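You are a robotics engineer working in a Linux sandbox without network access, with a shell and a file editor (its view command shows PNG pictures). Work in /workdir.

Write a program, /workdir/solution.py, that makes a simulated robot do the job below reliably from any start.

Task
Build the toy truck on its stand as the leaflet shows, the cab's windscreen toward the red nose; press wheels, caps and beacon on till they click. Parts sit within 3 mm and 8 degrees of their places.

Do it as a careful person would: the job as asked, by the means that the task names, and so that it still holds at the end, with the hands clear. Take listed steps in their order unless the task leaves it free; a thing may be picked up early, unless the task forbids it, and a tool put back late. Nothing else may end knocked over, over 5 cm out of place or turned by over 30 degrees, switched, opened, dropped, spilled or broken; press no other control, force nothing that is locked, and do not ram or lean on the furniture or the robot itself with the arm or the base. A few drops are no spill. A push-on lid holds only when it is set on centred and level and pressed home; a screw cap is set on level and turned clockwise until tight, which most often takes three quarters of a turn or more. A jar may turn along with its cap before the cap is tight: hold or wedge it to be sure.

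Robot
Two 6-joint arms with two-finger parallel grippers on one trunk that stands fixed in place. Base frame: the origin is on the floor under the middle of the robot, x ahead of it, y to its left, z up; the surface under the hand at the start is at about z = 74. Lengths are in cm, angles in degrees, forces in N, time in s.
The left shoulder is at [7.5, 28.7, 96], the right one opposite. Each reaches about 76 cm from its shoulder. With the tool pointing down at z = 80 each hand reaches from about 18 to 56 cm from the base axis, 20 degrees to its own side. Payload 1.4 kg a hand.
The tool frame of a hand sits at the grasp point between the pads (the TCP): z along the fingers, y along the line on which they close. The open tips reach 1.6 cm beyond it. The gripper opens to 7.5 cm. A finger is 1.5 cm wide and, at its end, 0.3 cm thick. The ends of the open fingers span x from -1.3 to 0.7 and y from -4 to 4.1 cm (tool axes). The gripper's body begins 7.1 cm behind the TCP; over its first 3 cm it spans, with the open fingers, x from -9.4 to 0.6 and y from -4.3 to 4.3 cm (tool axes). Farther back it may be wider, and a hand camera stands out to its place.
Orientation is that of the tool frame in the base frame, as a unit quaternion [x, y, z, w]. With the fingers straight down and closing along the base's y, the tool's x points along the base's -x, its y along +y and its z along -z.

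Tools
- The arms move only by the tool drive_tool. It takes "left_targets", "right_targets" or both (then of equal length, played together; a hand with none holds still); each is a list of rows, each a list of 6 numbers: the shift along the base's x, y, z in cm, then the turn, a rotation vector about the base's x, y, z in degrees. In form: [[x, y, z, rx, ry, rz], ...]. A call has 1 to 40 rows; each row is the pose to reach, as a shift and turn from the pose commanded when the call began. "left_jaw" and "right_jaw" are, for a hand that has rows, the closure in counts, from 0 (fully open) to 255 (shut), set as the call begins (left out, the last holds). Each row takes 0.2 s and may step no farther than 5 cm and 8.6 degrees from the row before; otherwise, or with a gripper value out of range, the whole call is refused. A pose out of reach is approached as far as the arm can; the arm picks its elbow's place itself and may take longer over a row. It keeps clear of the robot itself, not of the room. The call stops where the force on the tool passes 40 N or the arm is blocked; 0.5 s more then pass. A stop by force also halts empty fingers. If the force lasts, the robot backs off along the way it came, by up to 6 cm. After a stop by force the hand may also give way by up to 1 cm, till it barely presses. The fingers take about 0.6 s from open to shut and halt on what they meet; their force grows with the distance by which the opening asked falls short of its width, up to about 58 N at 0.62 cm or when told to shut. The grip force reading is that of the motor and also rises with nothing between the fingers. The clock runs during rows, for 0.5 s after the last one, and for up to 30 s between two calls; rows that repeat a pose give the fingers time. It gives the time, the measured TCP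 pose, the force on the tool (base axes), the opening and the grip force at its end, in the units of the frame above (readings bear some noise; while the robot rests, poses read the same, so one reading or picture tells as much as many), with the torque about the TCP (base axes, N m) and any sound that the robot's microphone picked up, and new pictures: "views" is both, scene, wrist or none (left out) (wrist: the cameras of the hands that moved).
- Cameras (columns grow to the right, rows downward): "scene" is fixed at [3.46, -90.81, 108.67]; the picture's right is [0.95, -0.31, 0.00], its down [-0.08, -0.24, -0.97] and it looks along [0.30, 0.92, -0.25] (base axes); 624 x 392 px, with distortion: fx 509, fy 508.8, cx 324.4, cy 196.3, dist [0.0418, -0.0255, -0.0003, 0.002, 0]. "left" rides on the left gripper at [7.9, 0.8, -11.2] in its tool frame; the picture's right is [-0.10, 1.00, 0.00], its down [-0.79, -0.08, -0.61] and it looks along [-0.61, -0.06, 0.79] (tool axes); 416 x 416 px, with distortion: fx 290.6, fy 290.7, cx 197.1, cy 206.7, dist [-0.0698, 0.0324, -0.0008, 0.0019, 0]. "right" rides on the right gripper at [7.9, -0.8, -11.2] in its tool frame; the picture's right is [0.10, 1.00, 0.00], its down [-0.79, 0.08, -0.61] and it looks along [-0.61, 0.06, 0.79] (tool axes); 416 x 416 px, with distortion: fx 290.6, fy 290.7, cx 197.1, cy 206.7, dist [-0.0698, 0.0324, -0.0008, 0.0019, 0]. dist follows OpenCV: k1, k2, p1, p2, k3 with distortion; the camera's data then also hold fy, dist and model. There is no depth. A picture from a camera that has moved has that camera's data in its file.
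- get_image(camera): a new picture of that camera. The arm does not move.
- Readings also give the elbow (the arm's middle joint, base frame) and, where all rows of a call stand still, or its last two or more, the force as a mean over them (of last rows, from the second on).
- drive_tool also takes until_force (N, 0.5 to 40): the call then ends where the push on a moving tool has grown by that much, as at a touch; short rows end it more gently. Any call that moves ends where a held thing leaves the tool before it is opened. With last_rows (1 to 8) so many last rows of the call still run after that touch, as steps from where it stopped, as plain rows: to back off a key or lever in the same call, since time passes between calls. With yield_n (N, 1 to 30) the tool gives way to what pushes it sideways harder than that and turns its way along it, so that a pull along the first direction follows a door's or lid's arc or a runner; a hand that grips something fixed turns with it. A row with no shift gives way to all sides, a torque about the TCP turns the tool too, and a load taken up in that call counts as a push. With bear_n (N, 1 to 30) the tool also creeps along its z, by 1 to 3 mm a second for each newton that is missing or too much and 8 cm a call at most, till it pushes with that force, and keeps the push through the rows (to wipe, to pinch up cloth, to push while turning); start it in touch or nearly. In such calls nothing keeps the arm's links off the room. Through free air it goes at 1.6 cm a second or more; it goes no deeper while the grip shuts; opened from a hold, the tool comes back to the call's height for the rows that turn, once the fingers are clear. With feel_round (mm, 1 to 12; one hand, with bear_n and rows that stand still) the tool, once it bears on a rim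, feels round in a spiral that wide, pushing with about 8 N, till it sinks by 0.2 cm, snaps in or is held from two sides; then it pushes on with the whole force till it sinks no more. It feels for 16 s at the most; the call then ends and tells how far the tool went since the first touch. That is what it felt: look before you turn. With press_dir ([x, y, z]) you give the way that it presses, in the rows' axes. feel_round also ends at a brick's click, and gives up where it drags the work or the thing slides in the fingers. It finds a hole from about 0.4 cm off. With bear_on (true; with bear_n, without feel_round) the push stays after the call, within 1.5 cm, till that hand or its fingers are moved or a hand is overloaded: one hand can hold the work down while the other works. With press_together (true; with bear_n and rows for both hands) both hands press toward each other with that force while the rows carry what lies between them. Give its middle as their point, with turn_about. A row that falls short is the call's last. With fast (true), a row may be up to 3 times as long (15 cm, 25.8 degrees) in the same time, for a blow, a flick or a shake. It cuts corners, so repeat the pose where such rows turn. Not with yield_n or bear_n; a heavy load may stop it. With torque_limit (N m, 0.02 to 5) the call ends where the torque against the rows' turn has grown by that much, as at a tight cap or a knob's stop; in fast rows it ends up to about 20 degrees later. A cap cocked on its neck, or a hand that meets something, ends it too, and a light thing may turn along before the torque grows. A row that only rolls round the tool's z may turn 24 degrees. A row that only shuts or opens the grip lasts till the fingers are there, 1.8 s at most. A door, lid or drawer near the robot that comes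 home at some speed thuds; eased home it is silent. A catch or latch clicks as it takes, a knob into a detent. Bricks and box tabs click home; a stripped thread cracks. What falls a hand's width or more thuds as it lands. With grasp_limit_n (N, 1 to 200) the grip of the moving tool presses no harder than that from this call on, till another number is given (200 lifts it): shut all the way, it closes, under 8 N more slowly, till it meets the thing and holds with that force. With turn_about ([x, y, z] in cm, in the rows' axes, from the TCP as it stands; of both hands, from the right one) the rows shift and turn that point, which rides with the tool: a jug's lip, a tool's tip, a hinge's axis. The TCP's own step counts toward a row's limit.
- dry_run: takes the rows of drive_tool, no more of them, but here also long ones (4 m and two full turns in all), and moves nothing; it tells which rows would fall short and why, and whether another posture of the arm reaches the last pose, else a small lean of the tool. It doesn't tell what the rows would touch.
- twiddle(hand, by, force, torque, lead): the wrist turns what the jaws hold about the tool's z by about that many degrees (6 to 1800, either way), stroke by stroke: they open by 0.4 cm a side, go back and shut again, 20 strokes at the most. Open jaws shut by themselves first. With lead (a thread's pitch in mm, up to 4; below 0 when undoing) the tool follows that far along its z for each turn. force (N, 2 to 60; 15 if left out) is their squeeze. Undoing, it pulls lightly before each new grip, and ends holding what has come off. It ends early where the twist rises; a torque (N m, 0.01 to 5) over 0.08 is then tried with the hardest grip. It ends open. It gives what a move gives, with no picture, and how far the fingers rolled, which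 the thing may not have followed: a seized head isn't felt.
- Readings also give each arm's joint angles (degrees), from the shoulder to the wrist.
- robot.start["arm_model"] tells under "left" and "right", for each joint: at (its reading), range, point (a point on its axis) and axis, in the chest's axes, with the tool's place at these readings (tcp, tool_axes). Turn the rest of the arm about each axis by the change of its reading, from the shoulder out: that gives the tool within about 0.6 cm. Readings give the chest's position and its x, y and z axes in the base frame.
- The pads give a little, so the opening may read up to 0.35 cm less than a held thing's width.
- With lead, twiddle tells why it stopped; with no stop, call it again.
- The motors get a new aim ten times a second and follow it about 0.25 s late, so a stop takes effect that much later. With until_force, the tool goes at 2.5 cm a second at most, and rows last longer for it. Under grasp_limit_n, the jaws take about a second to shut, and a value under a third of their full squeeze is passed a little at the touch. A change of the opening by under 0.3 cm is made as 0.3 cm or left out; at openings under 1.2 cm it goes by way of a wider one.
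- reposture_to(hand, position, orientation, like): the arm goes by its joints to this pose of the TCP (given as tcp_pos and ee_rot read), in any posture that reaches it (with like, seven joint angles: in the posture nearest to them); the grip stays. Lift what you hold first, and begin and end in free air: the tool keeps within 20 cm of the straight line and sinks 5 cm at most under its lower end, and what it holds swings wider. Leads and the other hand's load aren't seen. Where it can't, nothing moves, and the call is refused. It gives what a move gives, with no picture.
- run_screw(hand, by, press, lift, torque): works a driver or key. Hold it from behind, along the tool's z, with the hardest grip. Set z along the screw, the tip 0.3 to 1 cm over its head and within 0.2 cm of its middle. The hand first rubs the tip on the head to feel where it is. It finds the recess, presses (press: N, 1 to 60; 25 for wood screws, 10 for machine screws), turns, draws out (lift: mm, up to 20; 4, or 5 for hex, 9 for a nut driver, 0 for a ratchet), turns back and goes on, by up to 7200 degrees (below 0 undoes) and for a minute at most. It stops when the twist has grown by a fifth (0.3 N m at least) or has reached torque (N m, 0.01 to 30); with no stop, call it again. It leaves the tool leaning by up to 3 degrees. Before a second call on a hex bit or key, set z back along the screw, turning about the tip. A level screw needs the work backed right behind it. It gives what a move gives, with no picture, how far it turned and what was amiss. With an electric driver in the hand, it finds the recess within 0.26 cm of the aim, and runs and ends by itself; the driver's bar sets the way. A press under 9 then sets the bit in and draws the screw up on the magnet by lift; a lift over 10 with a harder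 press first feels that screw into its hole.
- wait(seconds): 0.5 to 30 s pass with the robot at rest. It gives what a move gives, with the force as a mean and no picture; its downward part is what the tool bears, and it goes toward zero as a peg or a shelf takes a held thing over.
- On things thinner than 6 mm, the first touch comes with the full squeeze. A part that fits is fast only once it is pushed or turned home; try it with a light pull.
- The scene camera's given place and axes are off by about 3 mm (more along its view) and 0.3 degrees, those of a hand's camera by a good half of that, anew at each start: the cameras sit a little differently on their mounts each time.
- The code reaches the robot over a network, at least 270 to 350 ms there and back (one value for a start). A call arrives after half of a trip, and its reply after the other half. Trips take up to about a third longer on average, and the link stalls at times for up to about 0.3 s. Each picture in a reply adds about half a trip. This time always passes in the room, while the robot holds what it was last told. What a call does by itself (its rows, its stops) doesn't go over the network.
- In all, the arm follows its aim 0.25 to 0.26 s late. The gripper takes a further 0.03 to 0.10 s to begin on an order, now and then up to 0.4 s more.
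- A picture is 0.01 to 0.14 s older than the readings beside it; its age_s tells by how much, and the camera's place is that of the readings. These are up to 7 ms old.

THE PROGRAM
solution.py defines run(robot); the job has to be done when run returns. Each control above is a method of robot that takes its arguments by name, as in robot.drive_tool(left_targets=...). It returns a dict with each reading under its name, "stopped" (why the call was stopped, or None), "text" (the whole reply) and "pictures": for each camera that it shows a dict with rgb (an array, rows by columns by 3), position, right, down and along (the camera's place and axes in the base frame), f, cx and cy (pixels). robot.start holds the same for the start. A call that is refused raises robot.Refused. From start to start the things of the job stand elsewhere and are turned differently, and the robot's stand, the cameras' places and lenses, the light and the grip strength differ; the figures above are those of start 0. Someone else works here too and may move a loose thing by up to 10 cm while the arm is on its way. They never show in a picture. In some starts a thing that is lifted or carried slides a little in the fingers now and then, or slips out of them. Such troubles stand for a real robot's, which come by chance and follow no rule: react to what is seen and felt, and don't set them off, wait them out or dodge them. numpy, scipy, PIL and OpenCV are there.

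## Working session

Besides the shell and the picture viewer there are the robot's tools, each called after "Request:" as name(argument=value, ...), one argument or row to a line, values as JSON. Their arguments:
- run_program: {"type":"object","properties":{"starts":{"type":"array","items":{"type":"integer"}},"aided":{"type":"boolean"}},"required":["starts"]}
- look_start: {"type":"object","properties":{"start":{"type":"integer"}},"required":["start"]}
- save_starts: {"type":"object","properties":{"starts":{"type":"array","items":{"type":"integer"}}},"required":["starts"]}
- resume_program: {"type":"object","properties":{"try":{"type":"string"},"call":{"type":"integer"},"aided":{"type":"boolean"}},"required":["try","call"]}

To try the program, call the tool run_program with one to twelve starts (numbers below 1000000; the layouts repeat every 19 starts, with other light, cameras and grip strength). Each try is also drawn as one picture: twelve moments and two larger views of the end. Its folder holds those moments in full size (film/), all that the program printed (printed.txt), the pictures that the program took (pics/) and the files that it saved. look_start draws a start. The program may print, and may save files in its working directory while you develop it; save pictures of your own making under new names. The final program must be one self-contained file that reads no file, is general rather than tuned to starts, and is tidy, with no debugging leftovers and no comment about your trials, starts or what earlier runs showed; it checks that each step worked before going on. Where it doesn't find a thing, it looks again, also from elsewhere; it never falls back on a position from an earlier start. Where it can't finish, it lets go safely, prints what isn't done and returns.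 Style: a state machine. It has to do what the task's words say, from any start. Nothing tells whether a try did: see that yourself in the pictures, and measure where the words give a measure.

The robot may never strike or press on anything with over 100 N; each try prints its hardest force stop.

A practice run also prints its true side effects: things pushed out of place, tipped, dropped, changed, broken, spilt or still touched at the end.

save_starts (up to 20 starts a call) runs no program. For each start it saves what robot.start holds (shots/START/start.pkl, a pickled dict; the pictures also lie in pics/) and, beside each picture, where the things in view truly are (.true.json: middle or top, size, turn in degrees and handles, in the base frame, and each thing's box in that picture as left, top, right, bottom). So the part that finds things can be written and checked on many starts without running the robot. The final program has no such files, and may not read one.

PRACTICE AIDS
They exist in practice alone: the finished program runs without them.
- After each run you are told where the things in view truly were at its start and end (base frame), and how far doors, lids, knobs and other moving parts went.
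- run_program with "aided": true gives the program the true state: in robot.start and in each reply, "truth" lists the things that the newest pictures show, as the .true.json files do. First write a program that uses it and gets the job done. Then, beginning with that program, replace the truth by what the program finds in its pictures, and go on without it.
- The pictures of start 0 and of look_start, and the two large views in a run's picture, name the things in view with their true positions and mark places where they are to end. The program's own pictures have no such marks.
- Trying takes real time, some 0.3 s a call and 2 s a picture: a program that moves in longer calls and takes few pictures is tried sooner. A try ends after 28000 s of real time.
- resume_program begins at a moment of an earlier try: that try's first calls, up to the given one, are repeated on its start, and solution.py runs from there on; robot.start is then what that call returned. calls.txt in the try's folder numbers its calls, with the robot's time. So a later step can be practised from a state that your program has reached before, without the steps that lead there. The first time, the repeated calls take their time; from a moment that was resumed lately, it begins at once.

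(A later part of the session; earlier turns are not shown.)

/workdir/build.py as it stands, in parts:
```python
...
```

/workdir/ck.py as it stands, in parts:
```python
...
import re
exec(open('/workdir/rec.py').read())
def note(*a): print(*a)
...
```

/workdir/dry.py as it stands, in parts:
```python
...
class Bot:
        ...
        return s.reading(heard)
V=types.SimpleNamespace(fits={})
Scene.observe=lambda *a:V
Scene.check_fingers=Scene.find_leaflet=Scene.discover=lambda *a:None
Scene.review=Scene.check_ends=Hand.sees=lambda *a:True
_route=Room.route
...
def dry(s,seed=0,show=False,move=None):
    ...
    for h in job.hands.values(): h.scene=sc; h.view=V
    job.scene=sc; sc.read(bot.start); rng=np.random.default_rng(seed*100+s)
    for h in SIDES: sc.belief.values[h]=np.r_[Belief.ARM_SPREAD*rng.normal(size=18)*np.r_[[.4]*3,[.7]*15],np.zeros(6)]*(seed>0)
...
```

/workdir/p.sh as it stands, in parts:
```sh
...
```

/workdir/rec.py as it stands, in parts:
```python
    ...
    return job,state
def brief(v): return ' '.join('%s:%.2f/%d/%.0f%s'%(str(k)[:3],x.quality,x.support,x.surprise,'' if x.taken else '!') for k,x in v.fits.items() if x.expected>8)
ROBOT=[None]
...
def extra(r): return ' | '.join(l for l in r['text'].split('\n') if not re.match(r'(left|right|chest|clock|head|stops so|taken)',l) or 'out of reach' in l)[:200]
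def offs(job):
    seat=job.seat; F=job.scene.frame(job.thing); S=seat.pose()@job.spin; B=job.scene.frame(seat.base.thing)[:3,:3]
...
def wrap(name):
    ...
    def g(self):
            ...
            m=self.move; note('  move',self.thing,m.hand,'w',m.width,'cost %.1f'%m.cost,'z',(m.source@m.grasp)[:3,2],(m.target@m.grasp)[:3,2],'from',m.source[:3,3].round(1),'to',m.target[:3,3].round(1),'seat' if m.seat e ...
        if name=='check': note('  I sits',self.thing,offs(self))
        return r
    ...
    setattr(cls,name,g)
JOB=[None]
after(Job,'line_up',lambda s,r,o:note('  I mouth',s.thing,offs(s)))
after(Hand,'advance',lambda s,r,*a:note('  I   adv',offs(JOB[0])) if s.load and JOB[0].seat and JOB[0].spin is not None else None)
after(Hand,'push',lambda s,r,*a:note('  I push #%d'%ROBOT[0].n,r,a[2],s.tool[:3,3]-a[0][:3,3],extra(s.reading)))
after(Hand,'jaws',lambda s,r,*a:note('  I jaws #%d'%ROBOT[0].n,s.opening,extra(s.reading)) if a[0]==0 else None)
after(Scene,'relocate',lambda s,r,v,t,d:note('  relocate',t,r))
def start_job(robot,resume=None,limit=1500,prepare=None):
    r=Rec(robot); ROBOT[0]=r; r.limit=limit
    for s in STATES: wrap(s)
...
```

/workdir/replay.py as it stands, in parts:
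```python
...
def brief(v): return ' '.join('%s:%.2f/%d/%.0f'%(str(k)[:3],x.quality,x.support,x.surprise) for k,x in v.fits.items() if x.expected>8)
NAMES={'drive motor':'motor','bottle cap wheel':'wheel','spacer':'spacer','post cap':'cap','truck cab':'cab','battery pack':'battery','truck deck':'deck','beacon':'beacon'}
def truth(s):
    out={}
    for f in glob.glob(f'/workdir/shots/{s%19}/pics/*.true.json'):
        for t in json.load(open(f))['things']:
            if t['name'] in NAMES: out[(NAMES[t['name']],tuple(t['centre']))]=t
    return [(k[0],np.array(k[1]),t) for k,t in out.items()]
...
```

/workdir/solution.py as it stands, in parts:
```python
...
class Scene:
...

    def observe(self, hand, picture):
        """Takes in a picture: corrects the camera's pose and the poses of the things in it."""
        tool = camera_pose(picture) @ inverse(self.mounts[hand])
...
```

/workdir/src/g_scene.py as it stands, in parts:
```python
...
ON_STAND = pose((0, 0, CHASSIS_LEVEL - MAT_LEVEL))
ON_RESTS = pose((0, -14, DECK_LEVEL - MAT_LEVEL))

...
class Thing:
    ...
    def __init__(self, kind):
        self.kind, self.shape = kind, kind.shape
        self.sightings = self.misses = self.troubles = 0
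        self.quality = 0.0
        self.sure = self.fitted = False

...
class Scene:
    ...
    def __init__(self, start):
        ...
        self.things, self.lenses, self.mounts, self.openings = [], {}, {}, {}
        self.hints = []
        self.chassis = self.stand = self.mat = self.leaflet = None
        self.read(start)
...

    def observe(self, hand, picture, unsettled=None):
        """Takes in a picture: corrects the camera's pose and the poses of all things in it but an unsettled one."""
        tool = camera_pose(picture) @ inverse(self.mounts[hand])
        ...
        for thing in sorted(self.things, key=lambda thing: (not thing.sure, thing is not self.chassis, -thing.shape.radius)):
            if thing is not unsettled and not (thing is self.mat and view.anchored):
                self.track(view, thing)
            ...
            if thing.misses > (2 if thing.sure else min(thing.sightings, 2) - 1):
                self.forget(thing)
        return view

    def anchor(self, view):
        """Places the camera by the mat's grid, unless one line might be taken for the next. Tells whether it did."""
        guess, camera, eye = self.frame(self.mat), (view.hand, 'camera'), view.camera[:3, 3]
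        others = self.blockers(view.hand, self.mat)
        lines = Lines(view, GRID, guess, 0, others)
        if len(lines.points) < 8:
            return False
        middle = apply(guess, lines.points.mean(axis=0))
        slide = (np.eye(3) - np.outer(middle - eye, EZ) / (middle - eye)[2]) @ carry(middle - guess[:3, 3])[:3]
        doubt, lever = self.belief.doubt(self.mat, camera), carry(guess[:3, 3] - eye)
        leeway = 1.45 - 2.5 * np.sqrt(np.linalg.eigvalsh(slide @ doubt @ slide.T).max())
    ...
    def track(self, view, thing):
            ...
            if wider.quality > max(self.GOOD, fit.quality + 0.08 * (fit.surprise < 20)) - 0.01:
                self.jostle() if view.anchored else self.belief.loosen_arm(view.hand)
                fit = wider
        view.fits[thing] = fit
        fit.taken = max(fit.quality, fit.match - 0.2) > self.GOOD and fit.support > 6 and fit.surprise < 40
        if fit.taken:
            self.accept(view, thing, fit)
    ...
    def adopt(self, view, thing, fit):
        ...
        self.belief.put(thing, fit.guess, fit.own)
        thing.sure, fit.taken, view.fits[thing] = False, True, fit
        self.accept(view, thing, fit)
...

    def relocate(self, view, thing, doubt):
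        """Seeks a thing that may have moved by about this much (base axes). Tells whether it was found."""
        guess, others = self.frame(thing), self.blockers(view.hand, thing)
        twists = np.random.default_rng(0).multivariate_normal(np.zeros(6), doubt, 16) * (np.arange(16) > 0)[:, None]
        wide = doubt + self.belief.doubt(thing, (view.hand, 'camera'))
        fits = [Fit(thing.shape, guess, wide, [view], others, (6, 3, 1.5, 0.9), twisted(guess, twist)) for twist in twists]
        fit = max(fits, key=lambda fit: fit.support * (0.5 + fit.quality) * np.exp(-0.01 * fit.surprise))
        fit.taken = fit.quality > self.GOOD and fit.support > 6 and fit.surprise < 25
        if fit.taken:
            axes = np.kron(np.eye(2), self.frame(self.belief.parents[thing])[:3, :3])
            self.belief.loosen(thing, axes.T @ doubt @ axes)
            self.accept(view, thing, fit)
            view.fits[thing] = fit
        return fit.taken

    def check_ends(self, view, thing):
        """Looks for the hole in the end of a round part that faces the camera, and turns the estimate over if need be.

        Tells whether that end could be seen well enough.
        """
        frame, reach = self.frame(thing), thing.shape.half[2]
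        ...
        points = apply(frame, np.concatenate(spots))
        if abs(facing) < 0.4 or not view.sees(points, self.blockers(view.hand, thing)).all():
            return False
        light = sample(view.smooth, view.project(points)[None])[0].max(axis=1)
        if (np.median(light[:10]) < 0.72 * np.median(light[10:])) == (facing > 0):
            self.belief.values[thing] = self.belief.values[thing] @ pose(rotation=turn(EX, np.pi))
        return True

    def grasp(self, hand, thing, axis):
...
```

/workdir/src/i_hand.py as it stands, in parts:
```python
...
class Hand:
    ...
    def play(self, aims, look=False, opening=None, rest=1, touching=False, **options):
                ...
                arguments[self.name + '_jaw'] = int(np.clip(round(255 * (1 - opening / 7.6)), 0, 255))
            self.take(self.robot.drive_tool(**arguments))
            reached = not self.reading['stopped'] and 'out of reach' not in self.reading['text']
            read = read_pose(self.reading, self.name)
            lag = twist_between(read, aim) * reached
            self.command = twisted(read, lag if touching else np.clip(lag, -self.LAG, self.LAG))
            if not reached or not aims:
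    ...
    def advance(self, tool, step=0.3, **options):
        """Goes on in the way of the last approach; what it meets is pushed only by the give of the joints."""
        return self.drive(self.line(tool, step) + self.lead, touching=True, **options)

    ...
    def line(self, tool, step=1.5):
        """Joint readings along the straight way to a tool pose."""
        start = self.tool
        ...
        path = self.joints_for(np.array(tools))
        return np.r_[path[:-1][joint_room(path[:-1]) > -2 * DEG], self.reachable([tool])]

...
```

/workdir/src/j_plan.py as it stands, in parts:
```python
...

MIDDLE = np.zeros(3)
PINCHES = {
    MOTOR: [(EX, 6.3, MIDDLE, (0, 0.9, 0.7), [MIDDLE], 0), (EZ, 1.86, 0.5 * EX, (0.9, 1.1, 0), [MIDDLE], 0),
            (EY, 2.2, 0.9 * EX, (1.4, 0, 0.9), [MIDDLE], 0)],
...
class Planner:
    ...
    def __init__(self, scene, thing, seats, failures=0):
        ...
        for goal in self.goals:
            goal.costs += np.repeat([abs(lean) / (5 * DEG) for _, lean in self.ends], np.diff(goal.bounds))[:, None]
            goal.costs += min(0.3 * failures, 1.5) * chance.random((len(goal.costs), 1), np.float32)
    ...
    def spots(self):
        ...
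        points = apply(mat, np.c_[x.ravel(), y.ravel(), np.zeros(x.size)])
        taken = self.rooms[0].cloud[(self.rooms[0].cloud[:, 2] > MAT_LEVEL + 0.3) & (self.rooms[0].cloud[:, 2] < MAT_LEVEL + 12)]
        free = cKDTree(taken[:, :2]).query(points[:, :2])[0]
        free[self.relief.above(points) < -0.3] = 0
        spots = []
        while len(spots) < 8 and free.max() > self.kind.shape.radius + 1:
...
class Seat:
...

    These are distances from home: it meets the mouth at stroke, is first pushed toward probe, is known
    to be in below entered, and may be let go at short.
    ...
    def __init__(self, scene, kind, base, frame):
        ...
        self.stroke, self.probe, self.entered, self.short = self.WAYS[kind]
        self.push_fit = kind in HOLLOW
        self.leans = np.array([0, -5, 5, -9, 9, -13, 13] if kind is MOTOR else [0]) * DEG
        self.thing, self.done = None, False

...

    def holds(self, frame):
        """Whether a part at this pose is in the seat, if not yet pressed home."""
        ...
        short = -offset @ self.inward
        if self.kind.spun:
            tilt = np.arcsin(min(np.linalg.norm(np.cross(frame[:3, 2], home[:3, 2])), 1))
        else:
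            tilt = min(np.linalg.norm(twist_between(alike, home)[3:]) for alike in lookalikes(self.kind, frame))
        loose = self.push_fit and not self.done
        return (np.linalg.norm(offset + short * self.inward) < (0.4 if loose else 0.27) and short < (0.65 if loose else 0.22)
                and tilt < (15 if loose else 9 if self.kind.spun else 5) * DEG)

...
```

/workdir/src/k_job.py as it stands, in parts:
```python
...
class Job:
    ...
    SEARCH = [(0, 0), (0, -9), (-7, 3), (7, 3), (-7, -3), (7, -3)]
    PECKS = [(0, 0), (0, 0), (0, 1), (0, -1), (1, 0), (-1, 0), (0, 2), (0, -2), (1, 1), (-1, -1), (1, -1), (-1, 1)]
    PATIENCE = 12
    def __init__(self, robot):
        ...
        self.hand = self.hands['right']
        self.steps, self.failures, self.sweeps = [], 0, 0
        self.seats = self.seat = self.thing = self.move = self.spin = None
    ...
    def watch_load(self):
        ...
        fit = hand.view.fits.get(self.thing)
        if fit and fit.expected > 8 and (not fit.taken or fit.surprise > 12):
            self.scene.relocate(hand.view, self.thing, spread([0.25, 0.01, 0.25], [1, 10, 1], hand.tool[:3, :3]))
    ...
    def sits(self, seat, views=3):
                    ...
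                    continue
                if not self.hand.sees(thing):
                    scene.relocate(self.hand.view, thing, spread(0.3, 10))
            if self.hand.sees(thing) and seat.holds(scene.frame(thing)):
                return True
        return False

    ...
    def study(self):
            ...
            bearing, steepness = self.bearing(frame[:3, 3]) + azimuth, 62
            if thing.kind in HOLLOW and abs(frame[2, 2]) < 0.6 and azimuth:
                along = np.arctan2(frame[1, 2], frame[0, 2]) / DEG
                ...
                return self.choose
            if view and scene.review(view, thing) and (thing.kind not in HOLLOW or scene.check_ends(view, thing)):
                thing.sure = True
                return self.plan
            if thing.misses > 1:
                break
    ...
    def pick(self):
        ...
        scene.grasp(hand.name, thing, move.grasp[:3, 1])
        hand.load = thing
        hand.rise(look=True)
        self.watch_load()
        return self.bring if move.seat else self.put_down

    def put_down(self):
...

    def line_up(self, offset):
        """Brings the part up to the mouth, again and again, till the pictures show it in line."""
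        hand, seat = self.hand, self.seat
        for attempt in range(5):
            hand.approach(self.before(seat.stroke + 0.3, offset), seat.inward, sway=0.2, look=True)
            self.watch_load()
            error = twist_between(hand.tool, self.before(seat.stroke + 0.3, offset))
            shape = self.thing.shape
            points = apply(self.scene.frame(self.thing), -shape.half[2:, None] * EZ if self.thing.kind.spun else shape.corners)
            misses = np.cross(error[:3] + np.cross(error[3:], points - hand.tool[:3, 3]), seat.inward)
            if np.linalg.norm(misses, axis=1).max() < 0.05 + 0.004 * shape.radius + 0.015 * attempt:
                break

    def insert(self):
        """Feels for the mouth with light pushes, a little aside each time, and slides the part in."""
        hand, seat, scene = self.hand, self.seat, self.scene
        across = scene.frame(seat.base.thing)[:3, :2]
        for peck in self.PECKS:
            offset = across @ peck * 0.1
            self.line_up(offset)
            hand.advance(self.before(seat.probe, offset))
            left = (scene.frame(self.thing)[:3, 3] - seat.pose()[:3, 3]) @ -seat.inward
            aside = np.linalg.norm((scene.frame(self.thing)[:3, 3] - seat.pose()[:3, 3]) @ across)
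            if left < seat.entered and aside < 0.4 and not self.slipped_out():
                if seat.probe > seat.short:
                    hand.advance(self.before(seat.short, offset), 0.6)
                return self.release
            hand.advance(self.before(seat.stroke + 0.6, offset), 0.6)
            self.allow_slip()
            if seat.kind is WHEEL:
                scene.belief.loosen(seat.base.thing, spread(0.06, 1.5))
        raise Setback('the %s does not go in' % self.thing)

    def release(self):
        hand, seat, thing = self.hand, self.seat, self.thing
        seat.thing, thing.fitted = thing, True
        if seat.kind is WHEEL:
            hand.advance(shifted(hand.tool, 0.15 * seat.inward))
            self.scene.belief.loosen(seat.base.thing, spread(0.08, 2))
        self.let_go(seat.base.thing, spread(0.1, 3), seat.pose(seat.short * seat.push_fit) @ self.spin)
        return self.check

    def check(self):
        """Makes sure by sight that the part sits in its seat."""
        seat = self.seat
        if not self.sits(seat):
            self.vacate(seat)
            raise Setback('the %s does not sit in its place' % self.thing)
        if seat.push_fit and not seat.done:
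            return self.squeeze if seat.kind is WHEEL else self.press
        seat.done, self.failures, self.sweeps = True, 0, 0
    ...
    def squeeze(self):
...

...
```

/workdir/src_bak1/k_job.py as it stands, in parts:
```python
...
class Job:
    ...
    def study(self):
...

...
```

```bash
cd /workdir && export OMP_NUM_THREADS=1 OPENBLAS_NUM_THREADS=1; ./p.sh <<'E'
sub('g_scene','''    def observe(self, hand, picture, unsettled=None):
        """Takes in a picture: corrects the camera's pose and the poses of all things in it but an unsettled one."""''','''    def observe(self, hand, picture):
        """Takes in a picture: corrects the camera's pose and the poses of the things in it."""''')
sub('g_scene','if thing is not unsettled and not (thing is self.mat and view.anchored):','if not (thing is self.mat and view.anchored):')
sub('g_scene','''                self.forget(thing)
        return view
''','''                self.forget(thing)
        if view.anchored:
            self.note_cover(view)
        return view

    def note_cover(self, view):
        """Keeps track of where the mat was last seen bare."""
        points = apply(self.frame(self.mat), MAT_CELLS)
        index = np.flatnonzero(unit(view.camera[:3, 3] - points)[:, 2] > 0.45)
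        index = index[view.sees(points[index], self.blockers(view.hand, self.mat))]
        if len(index):
            self.cover[index] += 0.5 * ((sample(view.bare, view.project(points[index])[None])[0] < 0.3) - self.cover[index])
''')
sub('g_scene','''        self.hints = []
''','''        self.hints, self.cover = [], np.full(len(MAT_CELLS), 0.6)
''')
sub('g_scene','''ON_RESTS =''','''MAT_CELLS = np.array([(x, y, 0) for x in np.arange(-33, 33.1) for y in np.arange(-18.5, 9.6)])
ON_RESTS =''')
sub('g_scene','''                self.jostle() if view.anchored else self.belief.loosen_arm(view.hand)
                fit = wider''','''                fit = wider
                self.jostle()
                if not view.anchored:
                    self.belief.loosen_arm(view.hand)''')
sub('g_scene','''        self.sightings = self.misses = self.troubles = 0
        self.quality = 0.0
        self.sure = self.fitted = False''','''        self.sightings = self.misses = self.troubles = self.carries = 0
        self.quality = 0.0
        self.sure = self.fitted = self.ends_known = False''')
sub('g_scene','''        thing.sure, fit.taken, view.fits[thing] = False, True, fit''','''        thing.sure = thing.ends_known = False
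        fit.taken, view.fits[thing] = True, fit''')
between('g_scene','''    def relocate(self''','''    def check_ends(''','''    def relocate(self, view, thing, doubt):
        """Seeks a thing that may have moved by about this much (base axes), and moves it if it is clearly elsewhere."""
        guess, others, tracked = self.frame(thing), self.blockers(view.hand, thing), view.fits.get(thing)
        twists = np.random.default_rng(0).multivariate_normal(np.zeros(6), doubt, 16) * (np.arange(16) > 0)[:, None]
        wide = doubt + self.belief.doubt(thing, (view.hand, 'camera'))
        fits = [Fit(thing.shape, guess, wide, [view], others, (6, 3, 1.5, 0.9), twisted(guess, twist)) for twist in twists]
        fit = max(fits, key=lambda fit: fit.support * (fit.match + fit.quality) * np.exp(-0.01 * fit.surprise))
        before = tracked.quality + tracked.match if tracked and tracked.surprise < 12 else 0.7
        fit.taken = fit.quality + fit.match > max(before + 0.22, 1.1) and fit.support > 6 and fit.surprise < 25
        if fit.taken:
            axes = np.kron(np.eye(2), self.frame(self.belief.parents[thing])[:3, :3])
            self.belief.loosen(thing, axes.T @ doubt @ axes)
            self.accept(view, thing, fit)
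            view.fits[thing] = fit
        return fit.taken

''')
sub('g_scene','''        """Looks for the hole in the end of a round part that faces the camera, and turns the estimate over if need be.

        Tells whether that end could be seen well enough.
        """''','''        """Looks for the hole in the end of a round part that faces the camera, and turns the estimate over if need be."""''')
sub('g_scene','''self.blockers(view.hand, thing)).all():
            return False
''','''self.blockers(view.hand, thing)).all():
            return
''')
sub('g_scene','''@ pose(rotation=turn(EX, np.pi))
        return True
''','''@ pose(rotation=turn(EX, np.pi))
        thing.ends_known = True
''')
sub('k_job','''            if view and scene.review(view, thing) and (thing.kind not in HOLLOW or scene.check_ends(view, thing)):
                thing.sure = True
                return self.plan
''','''            if view and scene.review(view, thing):
                if thing.kind in HOLLOW and not thing.ends_known:
                    scene.check_ends(view, thing)
                if thing.kind not in HOLLOW or thing.ends_known:
                    thing.sure = True
                    return self.plan
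''')
sub('k_job','if thing.kind in HOLLOW and abs(frame[2, 2]) < 0.6 and azimuth:','if thing.kind in HOLLOW and not thing.ends_known and abs(frame[2, 2]) < 0.6 and azimuth:')
sub('k_job','''        if fit and fit.expected > 8 and (not fit.taken or fit.surprise > 12):''','''        if fit and fit.expected > 8 and (fit.quality + fit.match < 1.3 or fit.surprise > 12):''')
sub('k_job','''        hand.load = thing
        hand.rise(look=True)''','''        hand.load = thing
        thing.carries += 1
        self.failures += thing.carries > 4
        hand.look()
        hand.rise(look=True)''')
sub('k_job','''    PECKS = [(0, 0), (0, 0), (0, 1), (0, -1), (1, 0), (-1, 0), (0, 2), (0, -2), (1, 1), (-1, -1), (1, -1), (-1, 1)]''','''    PECKS = [(0, 0), (0, 0), (0, -1), (0, 1), (1, 0), (-1, 0)]''')
between('k_job','''    def line_up(self, offset):''','''    def check(self):''','''    def line_up(self, offset):
        """Brings the part up to the mouth, again and again, till the pictures show it in line."""
        hand, seat, shape = self.hand, self.seat, self.thing.shape
        for attempt in range(7):
            hand.approach(self.before(seat.stroke + 0.3, offset), seat.inward, sway=0.2, look=True)
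            self.watch_load()
            error = twist_between(hand.tool, self.before(seat.stroke + 0.3, offset))
            points = apply(self.scene.frame(self.thing), -shape.half[2:, None] * EZ if self.thing.kind.spun else shape.corners)
            misses = np.cross(error[:3] + np.cross(error[3:], points - hand.tool[:3, 3]), seat.inward)
            if np.linalg.norm(misses, axis=1).max() < 0.04 + 0.004 * shape.radius + 0.012 * attempt:
                if hand.view.anchored or hand.sees(self.scene.chassis):
                    return
        raise Setback('the %s does not line up with its place' % self.thing)

    def slides_in(self, offset):
        """Pushes the part in by stages, so lightly that it stops at what it meets. Tells whether it went all the way."""
        hand, seat, scene = self.hand, self.seat, self.scene
        home = seat.pose()[:3, 3]
        for stage in seat.stages:
            self.allow_touch()
            hand.advance(self.before(stage, offset), look=True)
            place = scene.frame(self.thing)[:3, 3]
            left = max((home - place) @ seat.inward, (seat.pose()[:3, 3] - place) @ seat.inward)
            aside = np.linalg.norm(np.cross(place - seat.pose()[:3, 3], seat.inward))
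            if left > max(stage, seat.short) + 0.28 or aside > 0.4 or self.slipped_out():
                return False
        return True

    def allow_touch(self):
        """Allows for the light things of the truck to give way to a touch."""
        self.scene.jostle(0.5)
        if self.seat.kind is WHEEL:
            self.scene.belief.loosen(self.seat.base.thing, spread([0.03, 0.07, 0.02], [2.5, 0.2, 0.7]))

    def insert(self):
        """Lines the part up and slides it in; where it is held up, it backs off and tries a little aside."""
        hand, seat = self.hand, self.seat
        self.clicks = hand.clicks
        for peck in self.PECKS:
            offset = self.scene.frame(seat.base.thing)[:3, :2] @ peck * 0.08
            self.line_up(offset)
            if self.slides_in(offset):
                return self.release
            hand.advance(self.before(seat.stroke + 0.6, offset), 0.5)
            self.allow_touch()
            self.allow_slip()
        raise Setback('the %s does not go in' % self.thing)

    def release(self):
        seat, thing = self.seat, self.thing
        seat.thing, thing.fitted = thing, True
        seat.clicked, seat.presses = self.hand.clicks > self.clicks, 0
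        self.allow_touch()
        self.let_go(seat.base.thing, spread(0.1, 3), seat.pose(seat.short * seat.push_fit) @ self.spin)
        return self.check

''')
sub('k_job','''        if seat.push_fit and not seat.done:
            return self.squeeze''','''        if seat.push_fit and not seat.clicked and (seat.presses < 2 or seat.left(self.scene.frame(seat.thing)) > 0.1):
            return self.squeeze''')
sub('k_job','''        scene.belief.loosen(seat.base.thing, spread(0.08, 2))
        return self.pressed''','''        return self.pressed''')
sub('k_job','''        seat = self.seat
        if clicked:
            seat.done = True
''','''        seat = self.seat
        seat.clicked, seat.presses = clicked, seat.presses + 1
        self.allow_touch()
        if clicked:
''')
sub('k_job','self.steps, self.failures, self.sweeps = [], 0, 0','self.steps, self.failures, self.sweeps, self.clicks = [], 0, 0, 0')
sub('k_job','''                if not self.hand.sees(thing):
                    scene.relocate(self.hand.view, thing, spread(0.3, 10))
            if self.hand.sees(thing) and seat.holds(scene.frame(thing)):
                return True
''','''            if thing in self.hand.view.fits:
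                scene.relocate(self.hand.view, thing, spread(0.3, 10))
            if self.hand.sees(thing) and seat.holds(scene.frame(thing)):
                return True
''')
between('j_plan','''    These are distances from home:''','''        self.push_fit =''','''    These are distances from home: it meets the mouth at stroke, is pushed toward each of the stages, and rests
    at short when it is let go.
    """

    WAYS = {CHASSIS: (0, (), 0), MOTOR: (0.6, (0.12, -0.08), 0), WHEEL: (0.92, (0.35, -0.15), 0.2),
            SPACER: (3.5, (2.9, 1.6, 0.3), 0.3), DECK: (1.2, (0.6, 0.15), 0.15), CAP: (0.8, (0.25, 0.08), 0.2),
            BATTERY: (0.5, (0.0,), 0), CAB: (0.5, (0.0,), 0), BEACON: (0.75, (0.22, 0.08), 0.2)}

    def __init__(self, scene, kind, base, frame):
        self.scene, self.kind, self.base, self.frame = scene, kind, base, frame
        self.stroke, self.stages, self.short = self.WAYS[kind]
''')
sub('j_plan','self.thing, self.done = None, False','self.thing, self.done, self.clicked, self.presses = None, False, False, 0')
between('j_plan','''    def holds(self, frame):''','''        if self.kind.spun:
            tilt''','''    def left(self, frame):
        """How far a part at this pose is short of home."""
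        return (self.pose()[:3, 3] - frame[:3, 3]) @ self.inward

    def holds(self, frame):
        """Whether a part at this pose is in the seat, if not yet pressed home."""
        home = self.pose()
        aside = np.linalg.norm(np.cross(frame[:3, 3] - home[:3, 3], self.inward))
''')
sub('j_plan','''        loose = self.push_fit and not self.done
        return (np.linalg.norm(offset + short * self.inward) < (0.4 if loose else 0.27) and short < (0.65 if loose else 0.22)
''','''        loose = self.push_fit and not self.clicked
        return (aside < (0.4 if loose else 0.27) and self.left(frame) < (0.65 if loose else 0.22)
''')
sub('j_plan','''        taken = self.rooms[0].cloud[(self.rooms[0].cloud[:, 2] > MAT_LEVEL + 0.3) & (self.rooms[0].cloud[:, 2] < MAT_LEVEL + 12)]
        free = cKDTree(taken[:, :2]).query(points[:, :2])[0]
''','''        taken = self.rooms[0].cloud[(self.rooms[0].cloud[:, 2] > MAT_LEVEL + 0.3) & (self.rooms[0].cloud[:, 2] < MAT_LEVEL + 12)]
        covered = np.r_[taken, apply(mat, MAT_CELLS[self.scene.cover > 0.45])]
        free = np.minimum(*(cKDTree(some[:, :2]).query(points[:, :2])[0] + more for some, more in ((taken, 0), (covered, 0.7))))
''')
sub('j_plan','''            goal.costs += np.repeat([abs(lean)''','''            rises = goal.frames[:, 2, :3] @ (goal.grasps.frames[:, :3, :3] @ -SIGHT).T
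            goal.costs += 7 * ramp(np.arcsin(rises.clip(-1, 1)), 42 * DEG, 12 * DEG)
            goal.costs += np.repeat([abs(lean)''')
sub('j_plan','''MIDDLE = np.zeros(3)
''','''MIDDLE = np.zeros(3)
SIGHT = unit([-7.9, 0, 11.2])
''')
sub('i_hand','''        return self.drive(self.line(tool, step) + self.lead, touching=True, **options)''','''        return self.drive(self.line(tool, step) + self.lead, touching=True, **options)''')
sub('i_hand','''        return np.r_[path[:-1][joint_room(path[:-1]) > -2 * DEG], self.reachable([tool])]''','''        return np.r_[[self.joints], path[joint_room(path) > -2 * DEG]][-count:]''')
sub('i_hand','''        """Joint readings along the straight way to a tool pose."""''','''        """Joint readings along the straight way to a tool pose, as far as it is within reach."""''')
# logging with the truth
f='/workdir/rec.py'
sub(f,'''def offs(job):''','''NAMES={'drive motor':'motor','bottle cap wheel':'wheel','spacer':'spacer','post cap':'cap','truck cab':'cab','battery pack':'battery','truck deck':'deck','beacon':'beacon'}
def true_err(job,t):
    tr=ROBOT[0].last.get('truth') or []; tr=tr.get('things',[]) if isinstance(tr,dict) else tr
    c=apply(job.scene.frame(t),t.shape.middle); d=[np.array(x['centre'])-c for x in tr if NAMES.get(x['name'])==t.kind.name]
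    return min(d,key=np.linalg.norm) if d else None
def offs(job):''')
sub(f,"if name=='check': note(","if name=='survey' and getattr(ROBOT[0],'survey_only',0): report(self); return None\n        if name=='check': note(")
sub(f,"JOB=[None]",'''JOB=[None]
def report(job):
    seen={}
    for f in __import__('glob').glob('/workdir/shots/%d/pics/*.true.json'%(START%19)):
        for t in __import__('json').load(open(f))['things']:
            if t['name'] in NAMES: seen[NAMES[t['name']],tuple(t['centre'])]=t
    P=[(t.kind.name,apply(job.scene.frame(t),t.shape.middle)) for t in job.scene.things if t.kind in LOOSE_KINDS]
    print('count',' '.join('%s%d'%(k.name[:3],len(job.scene.of_kind(k))) for k in LOOSE_KINDS if len(job.scene.of_kind(k))!=k.count),'leaflet',bool(job.scene.leaflet))''')
sub(f,"limit=1500,prepare=None):\n    r=Rec(robot);","limit=1500,prepare=None,survey_only=0):\n    r=Rec(robot); r.survey_only=survey_only;")
sub(f,"'%s:%.2f/%d/%.0f%s'%(str(k)[:3],x.quality,x.support,x.surprise,'' if x.taken else '!') for k,x in v.fits.items() if x.expected>8)","'%s:%.0f,%.0f/%d/%.0f%s'%(str(k)[:3],100*x.quality,100*x.match,x.support,x.surprise,'' if x.taken else '!') for k,x in v.fits.items() if x.expected>8 and k.kind not in (MAT,LEAFLET))")
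sub(f,"after(Scene,'relocate',lambda s,r,v,t,d:note('  relocate',t,r))","after(Scene,'relocate',lambda s,r,v,t,d:r and note('  relocate #%d'%ROBOT[0].n,t,brief(v)))")
sub('/workdir/dry.py',"V=types.SimpleNamespace(fits={})","V=types.SimpleNamespace(fits={},anchored=True)\nHand.look=lambda s:V\nScene.check_ends=lambda s,v,t:setattr(t,'ends_known',True)")
sub('/workdir/dry.py',"Scene.review=Scene.check_ends=Hand.sees","Scene.review=Hand.sees")
sub('/workdir/dry.py',"    job.scene=sc; sc.read","    sc.cover[:]=0; job.scene=sc; sc.read")
E
grep -n "def mkscene" -A16 t16.py | cut -c1-260; cat e2.py
```

```text
4:def mkscene(s):
5-    st=pickle.load(open(f'shots/{s}/start.pkl','rb')); sc=Scene(st); T=truth(s); Z=spread(.01,.01)
6-    for h in SIDES: sc.belief.read_joints(h,REST_JOINTS)
7-    d=[c for k,c,t in T if k=='deck'][0]
8-    sc.chassis=sc.add(CHASSIS,flat_pose(d[0]+14,d[1],CHASSIS_LEVEL,-90*DEG),Z); sc.mat=sc.add(MAT,pose((0,0,-2)),Z,sc.chassis)
9-    sc.leaflet=sc.add(LEAFLET,sc.frame(sc.chassis)@pose((0,13.5,-3.1)),Z); sc.deck_rests=pose((0,-14,-.6))
10-    for k,c,t in T:
11-        R=turn(EZ,t['yaw']*DEG)@turn(EX,t['tilt']*DEG); kind=K[k]
12-        if k=='cab': R=turn(EZ,t['yaw']*DEG)
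13-        F=pose(c-R@kind.shape.middle,R); lev=MAT_LEVEL if sc.off_mat(c)<0 else TABLE_LEVEL
14-        low=apply(F,kind.shape.corners)[:,2].min()
15-        if k!='deck' and (t['tilt'] in (0,90,180) or low<lev): F[2,3]+=lev-low
16-        if k=='deck': F[2,3]=76.5
17-        sc.add(kind,F,Z)
18-    rng=np.random.default_rng(s)
19-    for kind in (CAP,BEACON,SPACER):
20-        while len(sc.of_kind(kind))<kind.count:
def run(robot): start_job(robot,limit=900)
```

```bash
cd /workdir && export OMP_NUM_THREADS=1 OPENBLAS_NUM_THREADS=1; ./p.sh <<'E'
sub('/workdir/t16.py',"sc.chassis=sc.add(CHASSIS,flat_pose(d[0]+14,d[1],CHASSIS_LEVEL,-90*DEG),Z); sc.mat=sc.add(MAT,pose((0,0,-2)),Z,sc.chassis)","sc.mat=sc.add(MAT,flat_pose(d[0]+14,d[1],MAT_LEVEL,-90*DEG),Z); sc.stand=sc.add(STAND,ON_STAND,Z,sc.mat); sc.chassis=sc.add(CHASSIS,ON_STAND,Z,sc.mat)")
between('/workdir/rec.py',"    seen={}\n","    print('count'","    checkpoint(job,ROBOT[0],'choose')\n")
sub('i_hand','''            self.take(self.robot.drive_tool(**arguments))
''','''            try:
                self.take(self.robot.drive_tool(**arguments))
            except self.robot.Refused as refusal:
                raise Setback('a move was refused (%s)' % refusal) from refusal
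''')
E
echo 'def run(robot): start_job(robot,limit=900,survey_only=1)' > e3.py; python3 build.py rec.py e3.py; timeout 500 python3 dry.py all 0 7 | cut -c1-1500
```

```text
2722 lines
== start 7 seed 0 [38.   1.5] cpu 27 moves 30 calls 431 rows 3230 bad 0
motor[l w6.3 +40>-35 c3.1 rest] motor[l w1.9  -0> -0 c0.3 [35.  6.]] motor[l w6.3 +45>-30 c3.0 rest] motor[l w1.9  +5> +5 c0.3 [41. -3.]] motor[l w2.2  +0> +0 c10.8 rest] motor[l w6.3 -30>+45 c3.0 rest] motor[l w1.9  +0> +0 c0.3 [41.  6.]] motor[l w6.3  -0> -0 c10.9 rest] motor[l w6.3 -35>+40 c3.0 rest] motor[l w1.9  -0> -0 c0.3 [35. -3.]] wheel[l w4.2 -30>+60 c3.7 rest] wheel[l w4.2  -0> +0 c0.1 [43.  8.]] wheel[l w4.2 -35>+55 c3.9 rest] wheel[r w4.2 +10>+10 c0.5 [43. -5.]] wheel[l w4.2 +45>-45 c4.1 rest] wheel[l w4.2 +10>+10 c0.7 [33.  8.]] wheel[l w4.2 +45>-45 c4.0 rest] wheel[l w4.2 +10>+10 c0.8 [33. -5.]] spacer[r w1.3 -10>-10 c0.1 [36. -7.]] spacer[r w1.3 +10>+10 c0.6 [36. 10.]] spacer[r w1.3 -15>-15 c0.8 [40. -7.]] spacer[r w1.3 +15>+15 c1.2 [40. 10.]] deck[l w5.6  +0> +0 c0.1 [38.  2.]] cap[r w1.3  +0> +0 c0.9 [40. -7.]] cap[r w1.3  +0> +0 c0.9 [36. -7.]] cap[r w1.3  +0> +0 c0.9 [36. 10.]] cap[l w1.3  +0> +0 c0.9 [40. 10.]] battery[r w4.6  +5> +5 c0.5 [38.  5.]] cab[r w4.0  -0> -0 c0.0 [38. -3.]] beacon[r w1.6  +0> +0 c0.4 [38. -3.]]
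```

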